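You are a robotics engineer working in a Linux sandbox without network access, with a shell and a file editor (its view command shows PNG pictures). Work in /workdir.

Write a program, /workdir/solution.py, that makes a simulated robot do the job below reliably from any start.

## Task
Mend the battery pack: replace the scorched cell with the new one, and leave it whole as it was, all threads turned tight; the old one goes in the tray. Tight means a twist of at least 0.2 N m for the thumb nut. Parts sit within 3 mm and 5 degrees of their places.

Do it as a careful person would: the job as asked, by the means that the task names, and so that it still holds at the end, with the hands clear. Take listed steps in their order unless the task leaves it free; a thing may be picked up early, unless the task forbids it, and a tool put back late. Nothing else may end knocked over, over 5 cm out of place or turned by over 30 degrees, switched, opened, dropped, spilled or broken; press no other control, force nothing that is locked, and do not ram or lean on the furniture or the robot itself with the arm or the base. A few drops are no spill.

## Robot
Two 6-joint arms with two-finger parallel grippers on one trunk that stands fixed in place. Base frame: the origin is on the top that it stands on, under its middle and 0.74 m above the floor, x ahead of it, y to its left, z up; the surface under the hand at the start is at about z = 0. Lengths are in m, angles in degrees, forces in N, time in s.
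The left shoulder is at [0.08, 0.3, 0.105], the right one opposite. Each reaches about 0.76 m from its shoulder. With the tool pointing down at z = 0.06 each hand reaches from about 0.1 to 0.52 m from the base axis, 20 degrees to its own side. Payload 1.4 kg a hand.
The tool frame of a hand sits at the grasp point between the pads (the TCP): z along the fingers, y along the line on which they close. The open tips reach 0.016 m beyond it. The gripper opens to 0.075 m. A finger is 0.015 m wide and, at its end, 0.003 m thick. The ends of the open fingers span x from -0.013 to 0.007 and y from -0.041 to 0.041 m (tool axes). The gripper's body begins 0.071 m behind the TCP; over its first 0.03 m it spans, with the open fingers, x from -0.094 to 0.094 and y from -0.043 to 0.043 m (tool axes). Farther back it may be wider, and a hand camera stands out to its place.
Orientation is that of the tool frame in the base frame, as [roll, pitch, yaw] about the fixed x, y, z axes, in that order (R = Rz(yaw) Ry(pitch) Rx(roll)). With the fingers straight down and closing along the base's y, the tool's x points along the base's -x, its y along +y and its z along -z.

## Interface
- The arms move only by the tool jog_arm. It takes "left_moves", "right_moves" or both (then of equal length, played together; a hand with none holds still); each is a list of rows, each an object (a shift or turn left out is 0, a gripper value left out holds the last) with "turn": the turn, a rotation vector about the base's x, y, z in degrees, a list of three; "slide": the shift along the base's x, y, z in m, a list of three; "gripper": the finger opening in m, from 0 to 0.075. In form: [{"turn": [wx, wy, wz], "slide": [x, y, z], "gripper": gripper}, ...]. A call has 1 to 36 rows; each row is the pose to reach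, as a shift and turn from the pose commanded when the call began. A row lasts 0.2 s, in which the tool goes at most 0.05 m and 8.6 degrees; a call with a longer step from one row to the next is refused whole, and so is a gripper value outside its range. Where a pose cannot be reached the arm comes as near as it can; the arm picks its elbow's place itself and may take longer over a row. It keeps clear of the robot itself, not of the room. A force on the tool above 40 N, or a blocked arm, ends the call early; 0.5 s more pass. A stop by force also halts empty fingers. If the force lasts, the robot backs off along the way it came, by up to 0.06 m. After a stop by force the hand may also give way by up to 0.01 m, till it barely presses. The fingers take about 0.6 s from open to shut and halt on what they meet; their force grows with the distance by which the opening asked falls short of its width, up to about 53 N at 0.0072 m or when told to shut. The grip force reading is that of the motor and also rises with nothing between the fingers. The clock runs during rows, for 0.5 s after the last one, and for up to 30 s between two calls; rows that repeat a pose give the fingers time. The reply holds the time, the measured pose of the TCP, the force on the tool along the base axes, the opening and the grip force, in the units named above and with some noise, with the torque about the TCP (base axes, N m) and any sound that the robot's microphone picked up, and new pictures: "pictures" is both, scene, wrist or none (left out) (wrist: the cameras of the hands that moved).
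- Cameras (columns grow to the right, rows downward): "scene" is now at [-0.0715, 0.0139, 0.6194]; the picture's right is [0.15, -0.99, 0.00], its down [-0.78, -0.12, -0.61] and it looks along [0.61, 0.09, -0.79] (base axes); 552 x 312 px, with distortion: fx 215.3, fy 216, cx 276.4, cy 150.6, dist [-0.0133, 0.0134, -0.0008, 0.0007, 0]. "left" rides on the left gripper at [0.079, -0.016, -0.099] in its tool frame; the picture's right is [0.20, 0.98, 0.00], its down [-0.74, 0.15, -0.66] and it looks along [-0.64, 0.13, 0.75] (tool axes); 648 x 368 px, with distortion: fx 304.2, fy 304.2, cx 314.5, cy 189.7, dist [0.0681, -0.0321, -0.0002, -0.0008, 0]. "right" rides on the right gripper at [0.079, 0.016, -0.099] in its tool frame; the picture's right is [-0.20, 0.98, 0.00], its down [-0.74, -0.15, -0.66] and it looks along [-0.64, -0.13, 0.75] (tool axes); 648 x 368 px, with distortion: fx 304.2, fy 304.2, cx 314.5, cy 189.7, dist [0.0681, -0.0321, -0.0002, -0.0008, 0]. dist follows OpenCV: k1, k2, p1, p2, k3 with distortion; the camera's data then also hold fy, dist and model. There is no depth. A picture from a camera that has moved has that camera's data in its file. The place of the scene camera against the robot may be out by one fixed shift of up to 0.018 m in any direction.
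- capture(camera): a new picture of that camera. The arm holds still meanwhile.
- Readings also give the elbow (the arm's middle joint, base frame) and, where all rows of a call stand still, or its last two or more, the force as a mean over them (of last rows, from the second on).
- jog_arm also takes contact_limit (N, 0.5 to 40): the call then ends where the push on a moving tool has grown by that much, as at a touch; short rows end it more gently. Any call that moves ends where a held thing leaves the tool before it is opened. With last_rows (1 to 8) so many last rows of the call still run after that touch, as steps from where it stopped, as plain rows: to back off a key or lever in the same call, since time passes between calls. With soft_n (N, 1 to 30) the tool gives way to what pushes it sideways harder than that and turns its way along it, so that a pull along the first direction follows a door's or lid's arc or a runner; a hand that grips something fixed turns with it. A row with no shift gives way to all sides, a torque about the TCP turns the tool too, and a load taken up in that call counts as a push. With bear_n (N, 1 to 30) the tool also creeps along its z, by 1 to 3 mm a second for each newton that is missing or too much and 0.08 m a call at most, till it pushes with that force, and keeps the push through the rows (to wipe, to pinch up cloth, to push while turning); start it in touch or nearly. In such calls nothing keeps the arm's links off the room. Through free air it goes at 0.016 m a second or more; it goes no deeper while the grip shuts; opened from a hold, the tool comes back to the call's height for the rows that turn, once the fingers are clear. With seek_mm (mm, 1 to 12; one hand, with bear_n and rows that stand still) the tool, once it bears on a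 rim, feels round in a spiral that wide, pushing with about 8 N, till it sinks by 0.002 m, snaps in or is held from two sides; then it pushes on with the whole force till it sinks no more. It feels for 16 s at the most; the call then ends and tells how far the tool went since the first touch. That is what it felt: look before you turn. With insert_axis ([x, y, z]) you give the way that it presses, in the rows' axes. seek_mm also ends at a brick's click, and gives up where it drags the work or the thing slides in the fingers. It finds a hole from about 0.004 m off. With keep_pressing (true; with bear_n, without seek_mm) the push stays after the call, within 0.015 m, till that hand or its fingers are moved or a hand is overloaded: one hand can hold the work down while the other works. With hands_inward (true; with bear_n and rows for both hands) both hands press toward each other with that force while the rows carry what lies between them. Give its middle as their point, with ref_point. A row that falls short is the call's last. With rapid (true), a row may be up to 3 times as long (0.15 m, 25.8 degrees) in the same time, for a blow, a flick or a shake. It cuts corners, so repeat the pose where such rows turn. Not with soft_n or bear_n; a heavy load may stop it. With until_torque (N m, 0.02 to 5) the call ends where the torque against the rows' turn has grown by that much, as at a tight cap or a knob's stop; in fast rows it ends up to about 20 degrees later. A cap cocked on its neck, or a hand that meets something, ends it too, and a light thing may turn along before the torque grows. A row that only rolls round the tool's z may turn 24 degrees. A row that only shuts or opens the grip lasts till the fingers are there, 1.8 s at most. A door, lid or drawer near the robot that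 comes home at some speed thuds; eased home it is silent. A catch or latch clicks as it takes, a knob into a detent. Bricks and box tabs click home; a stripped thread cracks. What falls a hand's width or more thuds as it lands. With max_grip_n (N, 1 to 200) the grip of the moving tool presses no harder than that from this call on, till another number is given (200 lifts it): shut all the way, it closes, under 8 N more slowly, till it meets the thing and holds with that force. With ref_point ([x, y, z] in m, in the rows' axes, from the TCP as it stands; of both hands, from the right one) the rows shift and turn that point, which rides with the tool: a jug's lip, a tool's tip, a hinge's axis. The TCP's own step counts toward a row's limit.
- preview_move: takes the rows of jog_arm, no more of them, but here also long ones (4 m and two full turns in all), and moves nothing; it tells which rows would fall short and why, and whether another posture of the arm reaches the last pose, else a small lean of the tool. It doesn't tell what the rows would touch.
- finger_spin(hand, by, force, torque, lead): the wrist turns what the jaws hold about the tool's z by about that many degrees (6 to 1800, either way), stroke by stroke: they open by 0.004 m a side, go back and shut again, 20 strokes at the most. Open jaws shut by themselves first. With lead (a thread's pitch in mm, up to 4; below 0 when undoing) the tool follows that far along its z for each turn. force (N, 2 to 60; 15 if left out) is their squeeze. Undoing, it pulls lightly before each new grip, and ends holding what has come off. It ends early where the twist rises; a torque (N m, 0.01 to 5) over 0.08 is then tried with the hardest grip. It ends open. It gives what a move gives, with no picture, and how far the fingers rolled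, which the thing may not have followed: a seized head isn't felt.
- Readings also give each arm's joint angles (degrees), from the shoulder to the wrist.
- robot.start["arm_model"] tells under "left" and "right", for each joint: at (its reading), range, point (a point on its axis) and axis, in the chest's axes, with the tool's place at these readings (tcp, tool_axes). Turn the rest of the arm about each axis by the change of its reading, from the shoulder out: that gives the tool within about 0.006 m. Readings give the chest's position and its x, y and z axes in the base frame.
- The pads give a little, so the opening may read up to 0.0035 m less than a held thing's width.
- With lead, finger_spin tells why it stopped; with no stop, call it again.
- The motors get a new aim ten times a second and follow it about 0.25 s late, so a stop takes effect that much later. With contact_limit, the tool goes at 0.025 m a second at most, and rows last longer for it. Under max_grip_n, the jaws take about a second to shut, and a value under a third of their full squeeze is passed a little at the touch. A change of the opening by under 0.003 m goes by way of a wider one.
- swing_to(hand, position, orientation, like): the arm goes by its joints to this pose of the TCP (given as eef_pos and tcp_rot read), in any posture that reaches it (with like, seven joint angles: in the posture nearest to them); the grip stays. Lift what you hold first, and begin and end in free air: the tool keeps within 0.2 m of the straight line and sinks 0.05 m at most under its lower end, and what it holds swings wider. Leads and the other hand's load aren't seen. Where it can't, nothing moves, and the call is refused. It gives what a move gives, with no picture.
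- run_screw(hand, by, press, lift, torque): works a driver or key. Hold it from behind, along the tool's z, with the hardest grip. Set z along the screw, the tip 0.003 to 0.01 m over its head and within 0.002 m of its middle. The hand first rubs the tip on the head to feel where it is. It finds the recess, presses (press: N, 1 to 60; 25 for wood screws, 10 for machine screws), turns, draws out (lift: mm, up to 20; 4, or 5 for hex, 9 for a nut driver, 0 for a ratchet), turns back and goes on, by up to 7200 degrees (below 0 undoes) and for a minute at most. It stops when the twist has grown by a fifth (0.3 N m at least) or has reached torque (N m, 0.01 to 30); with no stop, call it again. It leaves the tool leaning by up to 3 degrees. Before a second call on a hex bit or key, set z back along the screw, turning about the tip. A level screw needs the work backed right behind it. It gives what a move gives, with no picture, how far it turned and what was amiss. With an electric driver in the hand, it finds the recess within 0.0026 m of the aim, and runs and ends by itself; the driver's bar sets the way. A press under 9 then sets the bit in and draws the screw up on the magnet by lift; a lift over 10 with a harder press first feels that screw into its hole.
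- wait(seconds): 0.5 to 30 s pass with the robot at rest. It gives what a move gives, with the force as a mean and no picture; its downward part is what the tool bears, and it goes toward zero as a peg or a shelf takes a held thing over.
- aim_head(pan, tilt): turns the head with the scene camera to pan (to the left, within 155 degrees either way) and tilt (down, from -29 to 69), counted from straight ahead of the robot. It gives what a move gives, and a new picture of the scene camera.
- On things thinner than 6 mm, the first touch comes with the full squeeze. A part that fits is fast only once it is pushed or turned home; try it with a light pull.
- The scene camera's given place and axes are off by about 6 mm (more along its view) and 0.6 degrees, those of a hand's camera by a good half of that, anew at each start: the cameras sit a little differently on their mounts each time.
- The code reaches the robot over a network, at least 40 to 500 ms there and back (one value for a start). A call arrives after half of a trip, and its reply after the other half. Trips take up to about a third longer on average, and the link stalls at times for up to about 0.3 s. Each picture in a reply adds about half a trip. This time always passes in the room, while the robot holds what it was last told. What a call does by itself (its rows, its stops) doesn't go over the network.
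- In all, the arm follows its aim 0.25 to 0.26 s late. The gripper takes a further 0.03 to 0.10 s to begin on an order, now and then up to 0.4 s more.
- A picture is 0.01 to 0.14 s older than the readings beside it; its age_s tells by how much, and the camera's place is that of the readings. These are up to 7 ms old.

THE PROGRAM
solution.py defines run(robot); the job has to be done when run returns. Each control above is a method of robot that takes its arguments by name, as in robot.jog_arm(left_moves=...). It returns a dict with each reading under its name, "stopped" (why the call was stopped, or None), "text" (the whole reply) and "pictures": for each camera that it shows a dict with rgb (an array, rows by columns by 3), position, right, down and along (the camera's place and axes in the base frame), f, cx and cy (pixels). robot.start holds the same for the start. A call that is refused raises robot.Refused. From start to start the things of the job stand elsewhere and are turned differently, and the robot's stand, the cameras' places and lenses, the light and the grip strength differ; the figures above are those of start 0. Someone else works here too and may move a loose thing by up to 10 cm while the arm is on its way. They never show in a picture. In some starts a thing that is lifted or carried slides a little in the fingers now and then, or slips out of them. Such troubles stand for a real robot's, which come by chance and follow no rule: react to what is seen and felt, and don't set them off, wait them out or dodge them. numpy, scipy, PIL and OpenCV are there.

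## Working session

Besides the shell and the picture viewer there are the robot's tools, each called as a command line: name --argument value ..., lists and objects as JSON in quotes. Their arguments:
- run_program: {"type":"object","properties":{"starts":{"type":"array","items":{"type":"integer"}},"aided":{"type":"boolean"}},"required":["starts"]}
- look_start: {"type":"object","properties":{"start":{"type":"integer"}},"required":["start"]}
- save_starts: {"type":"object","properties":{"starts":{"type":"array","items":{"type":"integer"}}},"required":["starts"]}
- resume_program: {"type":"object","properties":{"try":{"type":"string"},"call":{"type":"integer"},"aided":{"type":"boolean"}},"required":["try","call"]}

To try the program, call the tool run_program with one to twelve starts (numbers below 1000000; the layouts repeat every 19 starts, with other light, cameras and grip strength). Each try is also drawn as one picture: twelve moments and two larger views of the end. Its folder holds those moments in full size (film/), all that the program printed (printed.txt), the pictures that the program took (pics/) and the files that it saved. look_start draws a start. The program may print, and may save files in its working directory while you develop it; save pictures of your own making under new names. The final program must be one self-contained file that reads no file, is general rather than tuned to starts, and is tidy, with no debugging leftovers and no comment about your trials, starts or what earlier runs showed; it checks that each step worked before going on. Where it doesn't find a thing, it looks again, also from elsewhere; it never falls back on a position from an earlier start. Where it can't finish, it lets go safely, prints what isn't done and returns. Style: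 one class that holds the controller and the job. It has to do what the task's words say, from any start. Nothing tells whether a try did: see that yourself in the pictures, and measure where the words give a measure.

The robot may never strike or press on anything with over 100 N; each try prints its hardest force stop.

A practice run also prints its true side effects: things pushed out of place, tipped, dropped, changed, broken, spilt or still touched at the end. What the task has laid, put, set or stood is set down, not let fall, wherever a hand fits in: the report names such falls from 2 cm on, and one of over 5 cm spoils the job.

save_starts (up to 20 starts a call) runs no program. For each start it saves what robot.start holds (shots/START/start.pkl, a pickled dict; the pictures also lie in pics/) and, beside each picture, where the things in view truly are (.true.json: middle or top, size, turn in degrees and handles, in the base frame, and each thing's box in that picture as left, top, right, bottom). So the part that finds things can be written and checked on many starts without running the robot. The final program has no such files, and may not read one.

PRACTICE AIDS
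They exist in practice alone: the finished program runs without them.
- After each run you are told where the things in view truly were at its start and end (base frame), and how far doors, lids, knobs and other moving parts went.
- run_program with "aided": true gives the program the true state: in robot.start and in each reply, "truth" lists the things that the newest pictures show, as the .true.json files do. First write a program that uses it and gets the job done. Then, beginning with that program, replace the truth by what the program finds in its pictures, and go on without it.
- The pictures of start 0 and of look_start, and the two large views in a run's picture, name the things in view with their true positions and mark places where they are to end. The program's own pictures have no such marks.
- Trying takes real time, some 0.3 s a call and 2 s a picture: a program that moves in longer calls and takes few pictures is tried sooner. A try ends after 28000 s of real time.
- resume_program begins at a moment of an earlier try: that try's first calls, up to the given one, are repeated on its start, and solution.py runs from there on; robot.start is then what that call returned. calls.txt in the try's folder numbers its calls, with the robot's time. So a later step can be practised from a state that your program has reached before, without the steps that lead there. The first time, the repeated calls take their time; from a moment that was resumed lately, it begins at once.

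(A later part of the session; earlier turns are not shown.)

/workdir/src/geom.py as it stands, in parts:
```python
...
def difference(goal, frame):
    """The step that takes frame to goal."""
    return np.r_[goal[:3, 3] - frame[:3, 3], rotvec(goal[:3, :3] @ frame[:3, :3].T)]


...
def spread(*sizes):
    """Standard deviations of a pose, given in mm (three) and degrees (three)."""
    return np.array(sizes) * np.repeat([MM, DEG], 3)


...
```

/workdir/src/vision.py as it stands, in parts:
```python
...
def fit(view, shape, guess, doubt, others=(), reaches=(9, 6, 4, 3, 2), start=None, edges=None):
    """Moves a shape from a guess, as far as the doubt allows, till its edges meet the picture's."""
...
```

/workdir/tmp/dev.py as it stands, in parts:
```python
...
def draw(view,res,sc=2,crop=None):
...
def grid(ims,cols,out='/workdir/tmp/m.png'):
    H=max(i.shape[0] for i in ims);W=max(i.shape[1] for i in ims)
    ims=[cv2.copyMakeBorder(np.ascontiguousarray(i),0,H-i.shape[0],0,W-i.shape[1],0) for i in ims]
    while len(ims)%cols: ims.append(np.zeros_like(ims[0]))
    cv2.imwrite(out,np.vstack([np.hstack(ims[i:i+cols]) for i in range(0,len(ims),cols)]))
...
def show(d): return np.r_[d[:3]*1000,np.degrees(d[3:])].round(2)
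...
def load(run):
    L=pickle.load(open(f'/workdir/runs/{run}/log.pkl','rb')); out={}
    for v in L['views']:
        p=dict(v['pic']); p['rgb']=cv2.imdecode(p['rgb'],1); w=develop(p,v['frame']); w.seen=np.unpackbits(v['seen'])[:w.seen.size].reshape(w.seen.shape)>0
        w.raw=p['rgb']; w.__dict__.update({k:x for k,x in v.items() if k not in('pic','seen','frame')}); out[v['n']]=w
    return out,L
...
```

```bash
cd /workdir; cat src/vision.py src/model.py; cat src/devbase.py; cat tmp/mk.py; cat tmp/e15.py; cat tmp/dev.py
```

```text
# ---------------------------------------------------------------- fitting shapes to pictures

def develop(picture, frame):
    """A picture freed of distortion and colour cast, with its camera's frame."""
    lens = np.array([[picture["f"], 0, picture["cx"]],
                     [0, picture.get("fy", picture["f"]), picture["cy"]], [0, 0, 1]])
    height, width = picture["rgb"].shape[:2]
    maps = cv2.initUndistortRectifyMap(lens, np.asarray(picture.get("dist", np.zeros(5)), float),
                                       None, lens, (width, height), cv2.CV_32FC1)
    rgb = cv2.remap(picture["rgb"].astype(np.float32), *maps, cv2.INTER_CUBIC).clip(0) + 8
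    seen = (maps[0] > 1) & (maps[0] < width - 2) & (maps[1] > 1) & (maps[1] < height - 2)
    pixels = rgb[::4, ::4][seen[::4, ::4]]
    light = pixels.mean(1)
    pixels = pixels[(light > np.percentile(light, 35)) & (np.ptp(pixels, axis=1) < 0.4 * light)]
    rgb /= np.median(pixels, axis=0)
    return Record(rgb=rgb, tone=tones(cv2.GaussianBlur(rgb, (0, 0), 0.7)), lens=lens, seen=seen,
                  frame=frame)


def tones(rgb):
    return np.log(np.stack([rgb.mean(-1), rgb[..., 0] / rgb[..., 1], rgb[..., 2] / rgb[..., 1]], -1))


def likeness(tone, paint):
    off = (tone - PAINT[paint]) / LEEWAY[paint]
    off[..., 0] *= np.where(off[..., 0] < 0, 0.7, 1)
    return np.exp(-0.5 * (off ** 2).sum(-1))


def project(view, points):
    local = apply(inverse(view.frame), points)
    depth = np.maximum(local[..., 2:], 0.005)
    return local[..., :2] / depth * np.diag(view.lens)[:2] + view.lens[:2, 2]


def rays(view, pixels):
    plane = (np.asarray(pixels) - view.lens[:2, 2]) / np.diag(view.lens)[:2]
    return np.concatenate([plane, np.ones_like(plane[..., :1])], -1) @ view.frame[:3, :3].T


def on_level(view, pixels, height):
    way = rays(view, pixels)
    return view.frame[:3, 3] + way * (height - view.frame[2, 3]) / np.minimum(way[..., 2:], -1e-3)


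def sample(image, pixels):
    grid = pixels.reshape(-1, 2).T[::-1]
    layers = image.reshape(*image.shape[:2], -1)
    values = [ndimage.map_coordinates(layers[..., k], grid, np.float32, order=1)
              for k in range(layers.shape[2])]
    return np.stack(values, -1).reshape(*pixels.shape[:-1], *image.shape[2:])


def visible(view, pixels):
    index = np.rint(pixels).astype(int)
    inside = index.clip(0, np.array(view.seen.shape[::-1]) - 1)
    return view.seen[inside[..., 1], inside[..., 0]] & (index == inside).all(-1)


def cast(view, bodies, pixels):
    """Depth, paint and body number of what the pixels would show of (shape, frame) bodies."""
    depth = np.full(len(pixels), 9.0)
    paint, owner = np.full(len(pixels), TABLE), np.full(len(pixels), -1)
    for number, (shape, frame) in enumerate(bodies):
        eye = apply(inverse(frame), view.frame[:3, 3])
        way = (rays(view, pixels) @ frame[:3, :3])[:, None] + 1e-12
        start = eye[:2] - shape[:, :2]
        sides = (np.stack([-shape[:, 2:4], shape[:, 2:4]]) - start)[:, None] / way[..., :2]
        enter, leave = sides.min(0).max(-1), sides.max(0).min(-1)
        square = (way[..., :2] ** 2).sum(-1)
        middle = -(way[..., :2] * start).sum(-1) / square
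        chord = middle ** 2 - ((start ** 2).sum(-1) - shape[:, 2] ** 2) / square
        half = np.where(chord > 0, np.sqrt(np.abs(chord)), -1)
        enter = np.where(shape[:, 7] > 0, middle - half, enter)
        leave = np.where(shape[:, 7] > 0, middle + half, leave)
        levels = (shape[:, 4:6].T - eye[2])[:, None] / way[..., 2]
        enter, leave = np.maximum(enter, levels.min(0)), np.minimum(leave, levels.max(0))
        enter = np.where((enter < leave) & (enter > 0), enter, 9.0)
        nearer = enter.min(1) < depth
        depth[nearer] = enter.min(1)[nearer]
        paint[nearer] = shape[enter.argmin(1), 6][nearer]
        owner[nearer] = number
    return depth, paint, owner


def outline(shape, eye, step):
    """Points on the edges of a shape, their directions and their solids, in the shape's frame."""
    points, ways, solids = [], [], []
    for number, (x, y, a, b, foot, top, _, is_round) in enumerate(shape):
        lines = []
        if is_round:
            angle = np.linspace(0, 2 * np.pi, max(10, int(2 * np.pi * a / step)), endpoint=False)
            ring = np.stack([np.cos(angle), np.sin(angle), 0 * angle], -1)
            for level in (foot, top):
                points.append(ring * a + [x, y, level])
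                ways.append(np.cross(Z, ring))
            offset = eye[:2] - [x, y]
            half = np.arccos(min(1, a / max(np.hypot(*offset), 1e-6)))
            corners = [(x + a * np.cos(t), y + a * np.sin(t))
                       for t in np.arctan2(offset[1], offset[0]) + np.array([-half, half])]
        else:
            corners = [(x - a, y - b), (x + a, y - b), (x + a, y + b), (x - a, y + b)]
            lines = [((*corners[k - 1], level), (*corners[k], level))
                     for k in range(4) for level in ((top,) if top - foot < MM else (foot, top))]
        for begin, end in np.array(lines + [((*c, foot), (*c, top)) for c in corners]):
            length = np.linalg.norm(end - begin)
            margin = min(2 * MM, length / 4)
            along = np.linspace(margin, length - margin, int(length / step))
            points.append(begin + along[:, None] * (end - begin) / length)
            ways.append(np.tile((end - begin) / length, (len(along), 1)))
        solids += [number] * (sum(map(len, points)) - len(solids))
    return np.vstack(points), np.vstack(ways), np.array(solids)


def normals(view, points, ways):
    pixels = project(view, points)
    along = project(view, points + ways * 1e-4) - pixels
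    along /= np.linalg.norm(along, axis=1, keepdims=True) + 1e-12
    return pixels, along[:, ::-1] * [1, -1]


def borders(view, shape, frame, others):
    """The visible borders between two paints: points, directions and the paints at both sides."""
    eye = apply(inverse(frame), view.frame[:3, 3])
    step = 3.5 * np.linalg.norm(eye - [0, 0, shape[:, 5].max()]) / view.lens[0, 0]
    points, ways, solids = outline(shape, eye, step)
    pixels, across = normals(view, apply(frame, points), ways @ frame[:3, :3].T)
    keep = visible(view, pixels + 3 * across) & visible(view, pixels - 3 * across)
    points, ways, solids, pixels, across = (a[keep] for a in (points, ways, solids, pixels, across))
    probes = pixels + np.array([-2.5, -0.3, 0.3, 2.5])[:, None, None] * across
    depth, paint, owner = (a.reshape(4, -1) for a in
                           cast(view, [(shape, frame)] + list(others), probes.reshape(-1, 2)))
    own = apply(inverse(view.frame) @ frame, points)[:, 2]
    touch = (np.abs(depth - own) < 0.025 * own) & (paint == shape[solids, 6]) & (owner == 0)
    keep = ((touch[1] | touch[2]) & (depth[1:3].min(0) > 0.975 * own) & (paint[1] != paint[2])
            & (paint[0] == paint[1]) & (paint[2] == paint[3]))
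    return Record(points=points[keep], ways=ways[keep], paints=paint[1:3, keep], solids=solids[keep])


def match(view, pixels, across, paints, reach):
    """Per border point: how far off the likeliest edge lies, in pixels, and how sure that is."""
    offsets = np.arange(-reach - 3, reach + 4.0)
    line = pixels[:, None] + offsets[:, None] * across[:, None]
    along = (across[:, ::-1] * [1, -1])[:, None]
    profile = sum(sample(view.rgb, line + k * along) for k in (-1, 0, 1)) / 3 + 1e-3
    tone = tones(profile)
    colour = np.exp(np.stack([PAINT[:, 1], 0 * PAINT[:, 1], PAINT[:, 2]], -1))
    colour *= (np.exp(PAINT[:, 0]) / colour.mean(1))[:, None]
    change = colour[paints[1]] - colour[paints[0]]
    change[np.isin(paints, (TABLE, METAL, MIRROR)).all(0)] = 1
    change /= np.linalg.norm(change, axis=1, keepdims=True)
    rise, lighter = profile[:, 4:-2] - profile[:, 2:-4], change.mean(1, keepdims=True)
    shading = rise.sum(-1) * lighter
    telling = np.abs(np.diff(PAINT[paints, 0], axis=0)).T > 0.65
    slope = (rise * (change - lighter)[:, None]).sum(-1) + np.where(telling, shading, np.abs(shading))
    peak = np.zeros(slope.shape, bool)
    peak[:, 1:-1] = (slope[:, 1:-1] >= slope[:, :-2]) & (slope[:, 1:-1] > slope[:, 2:])
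    strength = (np.maximum(slope, 0) / (0.3 + 0.7 * profile[:, 3:-3].mean(-1).clip(0, 1))) ** 2
    sides = (likeness(tone[:, 1:-5], paints[0][:, None]) + 0.05) \
        * (likeness(tone[:, 5:-1], paints[1][:, None]) + 0.05)
    clear = visible(view, line[:, 1:-5]) & visible(view, line[:, 5:-1])
    score = peak * clear * strength / (strength + 0.12 ** 2) * sides ** 0.5
    best = (score * np.exp(-0.7 * (offsets[3:-3] / reach) ** 2)).argmax(1).clip(1, 2 * reach - 1)
    row = np.arange(len(best))
    before, at, after = (slope[row, best + k] for k in (-1, 0, 1))
    fine = (0.5 * (before - after) / np.minimum(before - 2 * at + after, -1e-6)).clip(-0.5, 0.5)
    return best - reach + fine, score[row, best]


def fit(view, shape, guess, doubt, others=(), reaches=(9, 6, 4, 3, 2), start=None, edges=None):
    """Moves a shape from a guess, as far as the doubt allows, till its edges meet the picture's."""
    frame = guess if start is None else start
    belief = np.diag(doubt ** -2.0) if doubt.ndim == 1 else np.linalg.inv(doubt)
    result = Record(frame=frame, support=0.0, count=0, certainty=np.zeros((6, 6)))
    for reach in reaches:
        found = edges or borders(view, shape, frame, others)
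        if len(found.points) < 8:
            break
        pixels, across = normals(view, apply(frame, found.points), found.ways @ frame[:3, :3].T)
        offset, sure = match(view, pixels, across, found.paints, reach)
        goal = pixels + offset[:, None] * across
        for tolerance in (1.5, 1.0, 0.7, 0.6):
            now = project(view, apply(frame, found.points))
            miss = ((goal - now) * across).sum(1)
            slopes = np.stack([((project(view, apply(nudged(frame, 1e-5 * e), found.points)) - now)
                                * across).sum(1) / 1e-5 for e in np.eye(6)], 1)
            weight = sure * (1 - (miss / (tolerance * reach + 0.3)).clip(-1, 1) ** 2) ** 2 \
                / (0.4 * reach + 0.4) ** 2
            certainty = slopes.T @ (weight[:, None] * slopes)
            frame = nudged(frame, np.linalg.solve(
                certainty + belief, slopes.T @ (weight * miss) + belief @ difference(guess, frame)))
        good = (sure > 0.15) & (np.abs(miss) < 1)
        result = Record(frame=frame, support=good.mean(), count=good.sum(), certainty=certainty,
                        edges=found, goal=goal, across=across, sure=sure, miss=miss)
    return result


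def best_of(fits, enough):
    """The first of these fits that has enough support, or else the one that has most."""
    best = None
    for found in fits:
        best = found if best is None or found.support > best.support else best
        if best.support > enough:
            break
    return best


def best_fit(view, shape, guess, doubt, others):
    """The best of fits begun along the line of sight, where shadows and reflections mislead."""
    away = (guess[:3, 3] - view.frame[:3, 3]) * [1, 1, 0]
    return best_of((fit(view, shape, shifted(*step * away) @ guess, doubt, others, reaches=(7, 5, 3, 2))
                    for step in np.array([0, 6, 12, -6, 18]) * MM / np.linalg.norm(away)), 0.85)


def grain(view):
    """Per pixel: how much lighter it is than its surroundings, and the edge in it as a doubled direction."""
    light = view.tone[..., 0]
    steep = sum(ndimage.gaussian_filter(light, 1.0, order) * unit for order, unit in (((0, 1), 1), ((1, 0), 1j)))
    edge = steep ** 2 / (np.abs(steep) ** 2 + 0.015 ** 2)
    spot = (light - cv2.GaussianBlur(light, (0, 0), 12)).clip(-0.4, 0) * 2.5
    return cv2.GaussianBlur(np.dstack([spot, edge.real, edge.imag]), (0, 0), 0.8)


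def template(view, shape, frame, others):
    """Points on a shape and round it, evenly shared among the paints, with the look they should have."""
    corners = project(view, apply(frame, skin(shape))).clip(-200, 850)
    step = max(1, np.ptp(corners, axis=0).prod() ** 0.5 / 40)
    low, high = corners.min(0) - 3 * step, corners.max(0) + 3 * step
    pixels = np.stack(np.meshgrid(*(np.arange(a, b, step) for a, b in zip(low, high))), -1)
    depth, paint, owner = (a.reshape(pixels.shape[:2])
                           for a in cast(view, [(shape, frame), *others], pixels.reshape(-1, 2)))
    depth = np.where(owner < 0, ndimage.minimum_filter(np.where(owner == 0, depth, 9), 7), depth)
    points = view.frame[:3, 3] + rays(view, pixels) * depth[..., None]
    groups = [np.random.default_rng(0).permutation(points[(paint == p) & (owner <= 0) & (depth < 9)])[:60]
              for p in range(len(PAINT))]
    if shape[0, 6] != METAL:
        return np.vstack(groups), np.repeat(PAINT * HUES, list(map(len, groups)), axis=0)
    rims = borders(view, shape, frame, others)
    edge = (normals(view, apply(frame, rims.points), rims.ways @ frame[:3, :3].T)[1] @ [1, 1j]) ** 2
    plain = np.vstack([groups[TABLE][:30], groups[MIRROR][:30]])
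    return (np.vstack([plain, groups[BLACK], apply(frame, rims.points)]),
            np.vstack([0 * plain, 0 * groups[BLACK] - X, np.stack([0 * edge.real, edge.real, edge.imag], -1)]))


def search(view, shape, guess, span, turns=(0,), others=()):
    """The place on the level near a guess where the shape matches best, and that match, up to 1."""
    best, place = 0.0, guess
    size = np.linalg.norm(guess[:3, 3] - view.frame[:3, 3]) / view.lens[0, 0]
    image = grain(view) if shape[0, 6] == METAL else view.tone * HUES
    image = np.pad(np.dstack([image, np.ones(view.seen.shape)]) * view.seen[..., None],
                   ((1, 1), (1, 1), (0, 0))).astype(np.float32)
    for turn in turns:
        frame = nudged(guess, np.r_[0, 0, 0, Z * turn])
        points, wanted = template(view, shape, frame, others)
        if len(points) < 20:
            continue
        wanted[:, 0] -= wanted[:, 0].mean()
        centre = np.zeros(3)
        coarse = max(3 * size, span / 16)
        for reach, step in ((span, coarse), (0.7 * coarse, coarse / 3)):
            axis = np.arange(-np.ceil(reach / step), np.ceil(reach / step) + 1) * step
            shifts = centre + np.stack(combine(axis, axis, [0]), -1)
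            at = (project(view, points + shifts[:, None]) + 1.5).clip(0, np.array(image.shape[1::-1]) - 1)
            values = image[at[..., 1].astype(int), at[..., 0].astype(int)]
            got, seen = values[..., :-1], values[..., -1]
            got[..., 0] -= seen * (got[..., 0].sum(1) / (seen.sum(1) + 1e-6))[:, None]
            score = 2 * (got * wanted).sum((1, 2)) / ((got ** 2).sum((1, 2))
                                                      + (0.4 + 0.6 * seen) @ (wanted ** 2).sum(1) + 1e-6)
            centre = shifts[score.argmax()]
        if score.max() > best:
            best, place = score.max(), nudged(frame, np.r_[centre, 0, 0, 0])
    return place, best


def scan(view, shape, paint, rests):
    """The best match in the whole picture, in each way of resting, tried at blobs of a paint or holes in metal."""
< truncated lines 279-302 >
...)
    hidden = cv2.fillConvexPoly(np.zeros(view.seen.shape, np.uint8), hull, 1)
    hidden = cv2.dilate(hidden, np.ones((2 * margin + 1,) * 2)) > 0
    view.seen = view.seen & ~(hidden & (np.abs(view.tone[..., 1:]).sum(-1) < (0.2 if grey else 9)))


def cover(view, shape, frame):
    hide(view, apply(frame, outline(shape, Z, 0.008)[0]))


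def camera_frame(picture):
    axes = np.stack([picture["right"], picture["down"], picture["along"]], 1)
    return pose(picture["position"], Rotation.from_matrix(axes).as_matrix())


# ---------------------------------------------------------------- what the parts look like

TABLE, BLACK, METAL, GREEN, TEAL, ORANGE, RED, BROWN, WOOD, SLEEVE, PAPER, MIRROR = range(12)
# Per paint: log brightness, log red/green and log blue/green, all against the grey bench.
PAINT = np.array([[0, 0, 0], [-1.1, 0, 0], [0, 0, 0], [-0.75, -0.8, -0.5], [-0.6, -0.95, -0.05],
                  [-0.35, 0.7, -0.75], [-0.5, 1.15, -0.1], [-1.0, 0.3, -0.35], [0, 0.25, -0.5],
                  [-0.7, -0.6, -0.1], [0.3, 0.04, -0.05], [-0.2, 0, 0]])
LEEWAY = np.array([[0.5, 0.15, 0.15], [0.55, 0.2, 0.2], [0.6, 0.15, 0.15], [0.6, 0.3, 0.25],
                   [0.6, 0.4, 0.2], [0.6, 0.25, 0.35], [0.6, 0.35, 0.25], [0.5, 0.25, 0.25],
                   [0.5, 0.15, 0.25], [0.6, 0.7, 0.3], [0.25, 0.1, 0.1], [0.8, 0.15, 0.15]])
HUES = np.array([1, 1.5, 1.5])


def block(x, y, length, width, foot, top, paint):
    return [x * MM, y * MM, length * MM / 2, width * MM / 2, foot * MM, top * MM, paint, 0]


def rod(x, y, diameter, foot, top, paint):
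    return [x * MM, y * MM, diameter * MM / 2, diameter * MM / 2, foot * MM, top * MM, paint, 1]


import pickle, time, os, sys
np.set_printoptions(precision=2, suppress=True, linewidth=200)
def show(d): return np.r_[d[:3]*1000,np.degrees(d[3:])].round(1)
class Dev(PackMender):
    def __init__(s, robot):
        s.log=[]; s.views=[]; s.n=0; s.t0=time.time(); s.true=robot.start.get('truth',[])
        super().__init__(robot)
    def call(s, control, **k):
        r=super().call(control, **k); s.n+=1
        extra=[l for l in r['text'].split('\n') if l and not l.startswith(('left_','right_','chest','head','time_s','taken')) and 'joints allow' not in l and 'truth' not in l[:10]]
        if extra or r['stopped']: print('   !!',s.n,r['stopped'],[e[:160] for e in extra])
        s.log.append((s.n,control,k,{a:b for a,b in r.items() if a not in('pictures','text')}))
        if control=='capture': s.truth()
        return r
    def tag(s): return '#%d t=%.0f r=%.0f'%(s.n,s.reply['time_s'],time.time()-s.t0)
    def st(s,tag=''):
        t=s.tool(); print(s.tag(),tag,'tool',(t[:3,3]*1000).round(1),'F',s.reading('contact_force'),s.reading('ft_torque'),'gap',s.reading('finger_gap'),s.reading('grasp_force'))
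    def move(s,g,*a,**k):
        try: super().move(g,*a,**k)
        finally: print(s.tag(),'touch' if k.get('touch') else 'move',(g[:3,3]*1000).round(1),'miss',show(difference(g,s.tool())),'F',s.reading('contact_force'))
    def travel(s,g,**k):
        r=super().travel(g,**k); print(s.tag(),'travel to',(g[:3,3]*1000).round(),np.degrees(s.joints()).round(),'room %.0f'%(s.last_room*1000),'miss',show(difference(g,s.tool()))); return r
    def grip(s,*a,**k):
        r=super().grip(*a,**k); s.st('grip %.3f'%a[0]); return r
    def look(s,*a,**k):
        v=super().look(*a,**k); p=s.reply['pictures'][s.side]
        s.views.append(dict(n=s.n,pic={**p,'rgb':cv2.imencode('.png',p['rgb'])[1]},seen=np.packbits(v.seen),frame=v.frame.copy(),mount=s.mount.copy(),pack=s.pack,joints=s.joints(),gap=s.reading('finger_gap'),side=s.side,truth=s.reply.get('truth'),offsets=s.offsets.copy(),shift=s.shift.copy(),play=s.play.copy(),fitted=dict(s.fitted),things=pickle.loads(pickle.dumps(s.things)),held=pickle.loads(pickle.dumps(s.held))))
        return v
    def truth(s):
        now=[(t['name'].split()[-1] if t['name']!='scorched cell' else 'old',*[int(round(c*1000)) for c in t['centre']],int(t['yaw']),int(t['tilt'])) for t in s.reply.get('truth',[]) if 'centre' in t]
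        known=s.__dict__.setdefault('known',[])
        near=lambda a,b: a[0]==b[0] and max(abs(a[i]-b[i]) for i in(1,2,3,5))<2 and (abs(a[4]-b[4])<3 or a[0] in('cell','old'))
        new=[t for t in now if not any(near(t,k) for k in known)]; known[:]=[k for k in known if not any(k[0]==t[0] and abs(k[1]-t[1])+abs(k[2]-t[2])<12 for t in new)]+new
        if new: print('    truth',' '.join('%s(%d,%d,%d y%d t%d)'%t for t in new))
    def state(s): return {k:v for k,v in s.__dict__.items() if k not in('robot','reply','log','views','t0','marks')}
    def mark(s,name):
        s.__dict__.setdefault('marks',{})[name]=pickle.dumps(s.state()); print(s.tag(),'MARK',name)
    def save(s): s.mark('end'); pickle.dump(dict(log=s.log,views=s.views,marks=s.marks),open('log.pkl','wb'))
    def attempt(s,step,*a):
        s.mark(' '.join([step.__name__]+list(map(str,a)))); return super().attempt(step,*a)
    def register(s,v,f):
        d=show(difference(f.frame,s.pack)); super().register(v,f)
        print(s.tag(),'pack %.2f'%f.support,f.count,d,'off',np.degrees(s.offsets[1:]).round(1),'at',(s.pack[:2,3]*1000).round(1),np.degrees(heading(s.pack)).round(1))
    def fit_pack(s,*a,**k):
        f=super().fit_pack(*a,**k)
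        if f.support<=0.66: print(s.tag(),'pack poor %.2f'%f.support,f.count,show(difference(f.frame,s.pack)))
        return f
    def inspect(s,v):
        b=s.held.frame; f=super().inspect(v); print(s.tag(),'in hand',s.held.name,'%.2f'%f.support,f.count,show(difference(s.held.frame,b)),(s.held.frame[:3,3]*1000).round(1)); return f
    def refine(s,name):
        b=s.things[name].frame; f=super().refine(name); print(s.tag(),'refine',name,'%.2f'%f.support,f.count,show(difference(f.frame,b))); return f
    def nut(s,tag):
        s.call('capture',camera=s.side); T=s.reply.get('truth',[])
        n=[t for t in T if 'nut' in t['name']]; b=[t for t in T if 'base' in t['name'] or 'board' in t['name']]
        if b: s.byaw=b[0]['yaw']
        if n:
            n=min(n,key=lambda t:np.linalg.norm(np.array(t['centre'])-s.tool()[:3,3]))
            print('>>',tag,'nut z %.1f rel %.0f'%(n['centre'][2]*1000,(n['yaw']-s.byaw+180)%360-180),'base %.0f'%s.byaw,'undone',np.round(s.undone))
    def wrench(s,post,roll,pieces,place):
        try: r=super().wrench(post,roll,pieces,place); print('>> wrench',post,roll,pieces,'slid',round(r))
        except RuntimeError as e: print('>> wrench',post,roll,str(e)[:70],'stop'); raise
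        if s.true: s.nuts('')
        return r
    def watch_pack(s,*a):
        if sys._getframe(1).f_code.co_name=='wrench': t=s.tool(); print('   >',s.tag(),'z %.1f'%(t[2,3]*1000),'F',s.reading('contact_force'),'T',s.reading('ft_torque'),'gap',s.reading('finger_gap'),'across %.0f'%np.degrees(np.arcsin(abs(t[:3,1]@s.pack[:3,1]))))
        return super().watch_pack(*a)
    def nuts(s,tag):
        T={}
        for cam in ('scene',s.side):
            for t in s.robot.capture(camera=cam).get('truth',[]):
                if 'nut' in t['name']: T[int(np.argmin([np.linalg.norm(s.on_pack(x,83)-t['centre']) for x in POSTS]))]=t
                if 'base' in t['name'] or 'board' in t['name'] and 'b' not in T: T['b']=t
            s.n+=1
        if 'b' in T: b=T['b']; print('>>   ',tag,'rel',['%.0f'%((T[k]['yaw']-b['yaw']+180)%360-180) if k in T else '?' for k in(0,1)],'pack',np.round(np.array(b['centre'])*1000),'yaw %.1f tilt %.1f'%(b['yaw'],b['tilt']))
    def came_off(s,post):
        r=super().came_off(post); print(s.tag(),'came_off',r,'lift %.1f lying %.2f hanging %.2f'%s.last_off,'undone',np.round(s.undone)); return r
    def sight(s,v,name,span=0.025):
        b=s.things[name].frame; r=super().sight(v,name,span); f=s.last_fit; print(s.tag(),'sight',name,'WIDE'*(not span),r,'%.2f'%f.support,f.count,show(difference(f.frame,b)),'at',(f.frame[:3,3]*1000).round(1)); return r
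    def survey(s):
        super().survey(); print(s.tag(),'survey',' '.join('%s %.2f (%d,%d y%d)'%(k,t.score,*t.frame[:2,3]*1000,heading(t.frame)/DEG) for k,t in s.surveyed.items()))
    def scorched_slot(s,v):
        r=super().scorched_slot(v); print('    slot',r,s.last_colours); return r
# mk.py experiment.py [run dir, mark]
import sys,pickle,base64
s=''.join(open(f'/workdir/src/{f}.py').read() for f in('geom','kin','model','shapes','vision','ctrl','job','devbase'))
def hook(old,new):
    global s
    assert old in s,old
    s=s.replace(old,new+old,1)
hook("        if not self.follow(*best.parts","        self.last_room = best.room\n")
hook("        if found.support > 0.6 and found.count > 25:","        self.last_fit = found\n")
hook("        order = np.argsort(colours)","        self.last_colours = colours\n")
hook("        return lift > 0.004","        self.last_off = (lift * 1000, lying.support, hanging.support)\n")
if len(sys.argv)>2:
    st=pickle.load(open(sys.argv[2]+'/log.pkl','rb'))['marks'][sys.argv[3]]
    s+='\nimport base64\nSTATE=pickle.loads(base64.b64decode(%r))\n'%base64.b64encode(st); print('resume at call',pickle.loads(st)['n'])
s+=open(sys.argv[1]).read()+'''
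def run(robot):
    if 'STATE' not in globals(): s=Dev(robot)
    else:
        s=Dev.__new__(Dev); s.log=[]; s.views=[]; s.t0=time.time(); s.robot,s.reply=robot,robot.start
        s.__dict__.update(STATE)
        if s.side+'_eef_pos' not in s.reply: s.call('wait',seconds=0.5)
    import sys,io; out=sys.stdout
    if not getattr(s,'fake',0): sys.stdout=io.StringIO()
    try: job(s)
    except Exception:
        import traceback; print(traceback.format_exc())
    finally:
        s.save()
        if sys.stdout is not out:
            text=sys.stdout.getvalue(); sys.stdout=out; open('log.txt','w').write(text)
            print(' | '.join(l[:70] for l in text.split('\\n') if 'Trying' in l or 'Error' in l or 'RESULT' in l or 'Stopped' in l or 'mended' in l)[-300:])
'''
open('/workdir/solution.py','w').write(s)
def job(s):
    s.choose_arm(); s.get_bearings(); s.attempt(s.bring_pack_near); s.mark('near')
    k=int(s.pack[0,3]*1e4); a=k%2
    for post in (a,1-a): s.attempt(s.tighten_nut,post)
    s.mark('tight')
    if k//2%2:
        print('>> loosen',a)
        s.reach_nut(a,60); joints=s.joints_for(s.at_nut(a,0.5,60)@turned(Z,-np.arange(0,116,5)*DEG))
        spot=s.on_pack(0.75*POSTS[a],NUT_SEAT); press=-36*np.array([levers(s.foot+s.shift,q+s.offsets,spot)[2] for q in joints])/STIFFNESS
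        s.grip(0); ramp=np.linspace(0,1,16)[1:,None]
        s.follow(joints[0]+ramp*press[0],touch=True) and s.follow((joints+press)[1:],touch=True) and s.follow(joints[-1]+(1-ramp)*press[-1],touch=True)
        s.release(0.011); s.rise(0.03); s.nuts('loosened'); s.seek_pack()
        s.attempt(s.tighten_nut,1-a)
import pickle,sys,time
for f in ('geom','kin','model','shapes','vision'): exec(open(f'/workdir/src/{f}.py').read())
def camframe(p): return pose(p['position'],Rotation.from_matrix(np.c_[p['right'],p['down'],p['along']]).as_matrix())
def toolframe(r,h): return pose(r[h+'_eef_pos'],Rotation.from_euler('xyz',r[h+'_tcp_rot'],degrees=True).as_matrix())
def draw(view,res,sc=2,crop=None):
    im=(np.clip(view.rgb*0.6,0,1)**0.8*255).astype(np.uint8)[:,:,::-1].copy(); im[~view.seen]=(im[~view.seen]*0.7+[50,0,0]).astype(np.uint8)
    im=cv2.resize(im,None,fx=sc,fy=sc,interpolation=cv2.INTER_CUBIC)
    for r in res:
        if not hasattr(r,'edges'): continue
        px=project(view,apply(r.frame,r.edges.points))
        for p,s,m in zip(px,r.sure,r.miss):
            c=(0,255,255) if s>0.15 and abs(m)<1 else (255,0,255)
            cv2.circle(im,(int(((p[0]+.5)*sc-.5)*8),int(((p[1]+.5)*sc-.5)*8)),6,c,-1,cv2.LINE_AA,3)
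    return im[::-1,::-1]
def grid(ims,cols,out='/workdir/tmp/m.png'):
    H=max(i.shape[0] for i in ims);W=max(i.shape[1] for i in ims)
    ims=[cv2.copyMakeBorder(np.ascontiguousarray(i),0,H-i.shape[0],0,W-i.shape[1],0) for i in ims]
    while len(ims)%cols: ims.append(np.zeros_like(ims[0]))
    cv2.imwrite(out,np.vstack([np.hstack(ims[i:i+cols]) for i in range(0,len(ims),cols)]))
np.set_printoptions(precision=2,suppress=True,linewidth=170)
def show(d): return np.r_[d[:3]*1000,np.degrees(d[3:])].round(2)
def bundle(views,frames,build,par,free,iters=4,reaches=(4,3,2,2),others=None):
    """build(par)->shape (or list per view); refine par[free] and the frames"""
    par=dict(par); frames=list(frames)
    for it in range(iters):
        n=len(free); H=np.eye(n)/2.0**2; g=np.zeros(n); fits=[]
        for k,v in enumerate(views):
            sh=np.array(build(par,k)); f=fit(v,sh,frames[k],spread(10,10,10,5,5,5),reaches=(reaches[it],)*2,others=others[k] if others else ()); frames[k]=f.frame; fits.append(f)
            if f.count<30: continue
            e=f.edges; S=sh[e.solids]
            c=np.c_[S[:,:2],S[:,4]]; h=np.c_[S[:,2:4],S[:,5]-S[:,4]]; u=(e.points-c)/h
            now=project(v,apply(f.frame,e.points)); miss=((f.goal-now)*f.across).sum(1)
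            Jp=[]
            for name in free:
                q=dict(par); q[name]+=0.01; S=np.array(build(q,k))[e.solids]
                pts=np.c_[S[:,:2],S[:,4]]+u*np.c_[S[:,2:4],S[:,5]-S[:,4]]
                Jp.append(((project(v,apply(f.frame,pts))-now)*f.across).sum(1)/0.01)
            Jp=np.array(Jp).T
            Jf=np.stack([((project(v,apply(nudged(f.frame,1e-5*d),e.points))-now)*f.across).sum(1)/1e-5 for d in np.eye(6)],1)
            w=f.sure*(1-(miss/(reaches[it]+0.3)).clip(-1,1)**2)**2
            A=Jf.T@(w[:,None]*Jf)+np.eye(6)*1e2; B=Jf.T@(w[:,None]*Jp)
            H+=Jp.T@(w[:,None]*Jp)-B.T@np.linalg.solve(A,B); g+=Jp.T@(w*miss)-B.T@np.linalg.solve(A,Jf.T@(w*miss))
        d=np.linalg.solve(H,g)
        for name,x in zip(free,d): par[name]+=x
        print('it',it,'support',np.round([f.support for f in fits],2))
    sd=np.sqrt(np.diag(np.linalg.inv(H)))
    print(', '.join(f'{n}={par[n]:.2f}({s:.2f})' for n,s in zip(free,sd)))
    return par,fits
def load(run):
    L=pickle.load(open(f'/workdir/runs/{run}/log.pkl','rb')); out={}
    for v in L['views']:
        p=dict(v['pic']); p['rgb']=cv2.imdecode(p['rgb'],1); w=develop(p,v['frame']); w.seen=np.unpackbits(v['seen'])[:w.seen.size].reshape(w.seen.shape)>0
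        w.raw=p['rgb']; w.__dict__.update({k:x for k,x in v.items() if k not in('pic','seen','frame')}); out[v['n']]=w
    return out,L
def plain(v,sc=1): 
    im=draw(v,[],sc).copy(); cv2.putText(im,str(v.n),(5,20),0,0.7,(255,255,0),2); return im
def crop(v,point,half=40,sc=6,res=()):
    c=np.rint(project(v,np.array([point]))[0]).astype(int); im=draw(v,res,sc)[::-1,::-1]
    im=cv2.copyMakeBorder(np.ascontiguousarray(im),*[half*sc]*4,0); c=c.clip(0,[647,367])
    o=np.ascontiguousarray(im[c[1]*sc:(c[1]+2*half)*sc,c[0]*sc:(c[0]+2*half)*sc][::-1,::-1])
    d=apply(inverse(v.frame),point)[2]; cv2.line(o,(10,30),(10+int(0.01/d*v.lens[0,0]*sc),30),(255,255,0),2); cv2.putText(o,str(v.n),(5,20),0,0.6,(255,255,0),1); return o
```

```bash
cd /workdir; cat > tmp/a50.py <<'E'
exec(open('/workdir/tmp/dev.py').read())
V,L=load('030_start24')
ims=[]
for n in (66,78,82,198):
    v=V[n]; shape=np.vstack(list(v.fitted.values()))
    f=fit(v,shape,v.pack,spread(8,8,4,2,2,5))
    print(n,f.support,f.count,show(difference(f.frame,v.pack)),np.degrees(v.joints).round())
    ims.append(draw(v,[f],1.3))
grid(ims,2)
E
python3 tmp/a50.py
```

```text
66 0.29540481400437635 135 [-2.43  1.83 -3.62  0.13  2.68  0.09] [-32.  13.  97.  68.   0. -77.]
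78 0.285 114 [-1.22  2.61 -0.19 -2.3   1.72 -2.63] [-31.  10. 100.  68.  -1. -76.]
82 0.28210526315789475 134 [-1.41  2.57  0.75 -0.16  0.97 -2.54] [-31.   6.  99.  73.  -1. -95.]
198 0.042735042735042736 30 [ 2.6  -1.11 -0.99  0.76 -0.87 -0.14] [-53.  -8. 100.  75.  -2.   7.]
```

View /workdir/tmp/m.png

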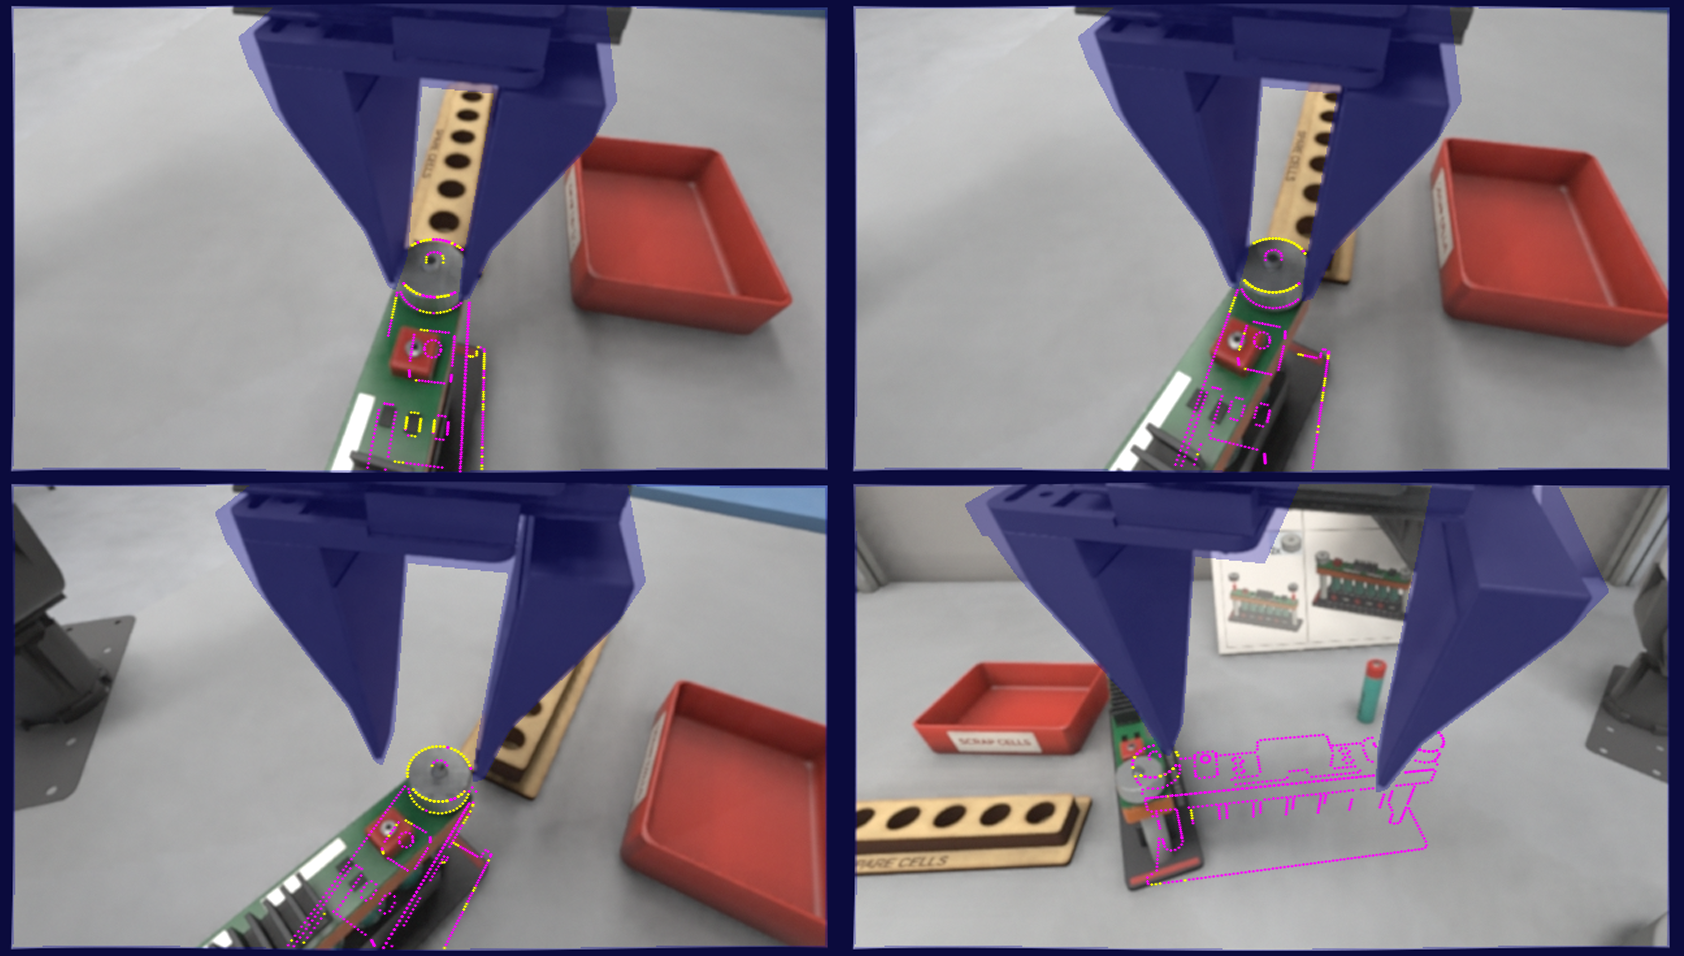

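```bash
cd /workdir; cat src/geom.py | sed -n 1,79p; cat tmp/ed1.py; cat tmp/allfake.sh; grep -n "def watch_pack" -A25 tmp/fake.py
```

```text
import cv2
import numpy as np
from scipy import ndimage
from scipy.linalg import block_diag
from scipy.spatial.transform import Rotation
from types import SimpleNamespace as Record

MM, DEG = 0.001, np.pi / 180
X, Y, Z = np.eye(3)
LEVEL = np.eye(6)[:, [0, 1, 5]]


# ---------------------------------------------------------------- rigid motions

def rotation(vector):
    return cv2.Rodrigues(np.asarray(vector, float))[0]


def rotvec(matrix):
    return Rotation.from_matrix(matrix[:3, :3]).as_rotvec()


def pose(place=(0, 0, 0), turn=np.eye(3)):
    """A frame, or a whole array of them."""
    place = np.asarray(place)
    result = np.zeros(np.broadcast_shapes(place.shape[:-1], turn.shape[:-2]) + (4, 4))
    result[..., :3, :3], result[..., :3, 3], result[..., 3, 3] = turn, place, 1
    return result


def shifted(x=0.0, y=0.0, z=0.0):
    return pose(np.stack(np.broadcast_arrays(x, y, z), -1))


def turned(axis, angle):
    cross = np.cross(np.eye(3), axis)
    angle = np.asarray(angle)[..., None, None]
    return pose(turn=np.eye(3) + np.sin(angle) * cross + (1 - np.cos(angle)) * cross @ cross)


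def inverse(frame):
    back = np.swapaxes(frame[..., :3, :3], -1, -2)
    return pose(-(back @ frame[..., :3, 3:])[..., 0], back)


def apply(frame, points):
    return np.asarray(points) @ frame[:3, :3].T + frame[:3, 3]


def nudged(frame, step):
    """The frame shifted by step[:3] and turned about its own origin by step[3:]."""
    return pose(frame[:3, 3] + step[:3], rotation(step[3:]) @ frame[:3, :3])


def raised(frame, height):
    return shifted(z=height) @ frame


def difference(goal, frame):
    """The step that takes frame to goal."""
    return np.r_[goal[:3, 3] - frame[:3, 3], rotvec(goal[:3, :3] @ frame[:3, :3].T)]


def flat(x, y, yaw=0.0, z=0.0):
    return shifted(x, y, z) @ turned(Z, yaw)


def heading(frame):
    return np.arctan2(frame[..., 1, 0], frame[..., 0, 0])


def spread(*sizes):
    """Standard deviations of a pose, given in mm (three) and degrees (three)."""
    return np.array(sizes) * np.repeat([MM, DEG], 3)


def combine(*values):
    """Every combination of these values, as one flat array for each."""
    return [grid.ravel() for grid in np.meshgrid(*values, indexing="ij")]
import re
def sub(f,old,new):
    p=f'/workdir/src/{f}.py'; s=open(p).read(); assert s.count(old)==1,(f,old,s.count(old)); open(p,'w').write(s.replace(old,new))
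def method(f,name,new):
    p=f'/workdir/src/{f}.py'; s=open(p).read()
    m=re.search(r'^    def %s\(.*?(?=^    def |^    # ---|\Z)'%name,s,re.S|re.M); assert m,name
    open(p,'w').write(s[:m.start()]+(new.strip('\n')+'\n\n' if new else '')+s[m.end():])
cd /workdir; mkdir -p tmp/fk
seq 0 18 | xargs -P2 -I{} sh -c 'OMP_NUM_THREADS=1 python3 tmp/fake.py {} > tmp/fk/{}.txt 2>&1'
for n in $(seq 0 18); do tail -n1 tmp/fk/$n.txt | grep -v "is mended" | sed "s/^/$n /"; awk -v n=$n '/MARK/{m=$5" "$6} /CLOSE|Trying|Error/{if ($0 !~ /xxxx/) print n,m,$0}' tmp/fk/$n.txt | cut -c1-140 | head -${1:-6}; done
```

```bash
cd /workdir; cat tmp/fake.py; cat tmp/show18.sh
```

```text
# kinematic stand-in: perfect arm, perfect sight; reports the least room on the way
import pickle,sys,json,glob,copy,numpy as np,time
sys.path.insert(0,'/workdir/tmp')
G={}; exec(open('/workdir/solution.py').read(),G); globals().update({k:v for k,v in G.items() if k[:2]!='__'})
from map import things
exec('def true_things'+open('/workdir/tmp/lay.py').read().split('def true_things')[1].split('if __name__')[0])
class R:
    class Refused(Exception): pass
    def __init__(s,n):
        s.start=pickle.load(open(f'/workdir/shots/{n}/start.pkl','rb')); s.r=dict(s.start); s.width=0.024
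    def jog_arm(s,**k):
        for h in('left','right'):
            if h+'_moves' in k:
                m=k[h+'_moves']; assert len(m)<=36
                s.r[h+'_eef_pos']=(np.array(s.r[h+'_eef_pos'])+m[-1]['slide']).tolist()
                s.r[h+'_tcp_rot']=(Rotation.from_rotvec(m[-1]['turn'],degrees=True)*Rotation.from_euler('xyz',s.r[h+'_tcp_rot'],degrees=True)).as_euler('xyz',degrees=True).tolist()
                for r in m:
                    if 'gripper' in r: s.r[h+'_finger_gap']=r['gripper'] or s.width
                s.r['time_s']+=0.2*len(m)+0.7
        s.r['stopped']='torque' if k.get('until_torque',0)>0.1 else None; s.r['text']=''; return dict(s.r)
    def capture(s,**k): s.r['stopped']=None; s.r['text']=''; return dict(s.r)
    def wait(s,**k): return s.capture()
n=int(sys.argv[1]); T=true_things(n); D=Dev; D.fake=1
ok=lambda f: Record(support=1.0,count=999,frame=f)
D.fit_pack=lambda s,v,*a,**k: ok(s.pack); D.save=lambda s:None; D.register=lambda s,*a:None; D.inspect=lambda s,v:None
D.look=lambda s,**k:None; D.sight=lambda s,*a,**k:True; D.scorched_slot=lambda s,v:3
def survey(s): s.surveyed={k:Record(shape=sh,frame=F,score=1) for k,(sh,F) in T.items()}
D.survey=survey; D.refine=lambda s,n:None; D.came_off=lambda s,p:True
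def hold(s,name,shape,frame):
    s.robot.width=2*bounds(shape)[0,3]-0.001; PackMender.hold(s,name,shape,frame); s.robot.width=0.0245
D.hold=hold
def wp(s,*a):
    f=sys._getframe(1)
    if f.f_code.co_name=='wrench' and f.f_locals['now']>=12:
        x=POSTS[f.f_locals['post']]*MM; s.pack=s.pack@shifted(x)@turned(Z,-15*DEG)@shifted(-x)
    return True
D.watch_pack=wp; D.nuts=lambda s,t:None
orig=D.call
def call(s,control,**k):
    if control=='jog_arm' and s.side:
        t0=s.read_tool(s.side); rows=[np.zeros(6)]+[np.r_[r['slide'],np.radians(r['turn'])] for r in k[s.side+'_moves']]
        K=[nudged(t0,r) for r in rows]
        tools=np.array([nudged(a,difference(b,a)*u) for a,b in zip(K,K[1:]) for u in(.33,.67,1)])
        obs={n:(t.shape,t.frame) for n,t in s.things.items()}; obs['pack']=(s.pack_shape(),s.pack); o=s.obstacles(); obs.update({k:o[k] for k in("stand","idle hand","wall")})
        fr=links(s.foot,backward(s.foot,tools)); P=np.array([f[:,:3,3] for f in fr[2:5]]); arm=np.concatenate([P[0]+(P[1]-P[0])*u for u in np.linspace(0,1,8)]+[P[2]])
        out=[]
        for n,(sh,F) in obs.items():
            for what,cloud,lim in (('hand',scatter(tools,HULL),0.004 if n in('pack','lid','new cell','old cell','nut 0','nut 1') else 0.011),('held',scatter(tools@s.held.frame,outline(s.held.shape,Z,0.01)[0]) if s.held else None,0.004),('arm',arm,0.05)):
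                if cloud is None or (what=='arm' and n=='stand'): continue
                d=distance(sh,apply(inverse(F),cloud)).min()
                if d<lim and (len(rows)>3) and (n not in ('pack','lid','new cell','old cell','nut 0','nut 1') and not (n=='tray' and what=='held' and 'old' in s.held.name) or sys._getframe(3).f_code.co_name=='travel'): out.append('%s-%s %.0f'%(what,n,d*1000))
        if out: print('CLOSE #%d'%(s.n+1),s.side,sys._getframe(3).f_code.co_name,out)
    return orig(s,control,**k)
D.call=call
run(R(n))
for d in runs/$1*; do echo $d; grep -E "^>>|Error" $d/log.txt | sed 's/pack \[.*$//; s/>>//g; s/  */ /g; s/\[ /[/g'; done
```

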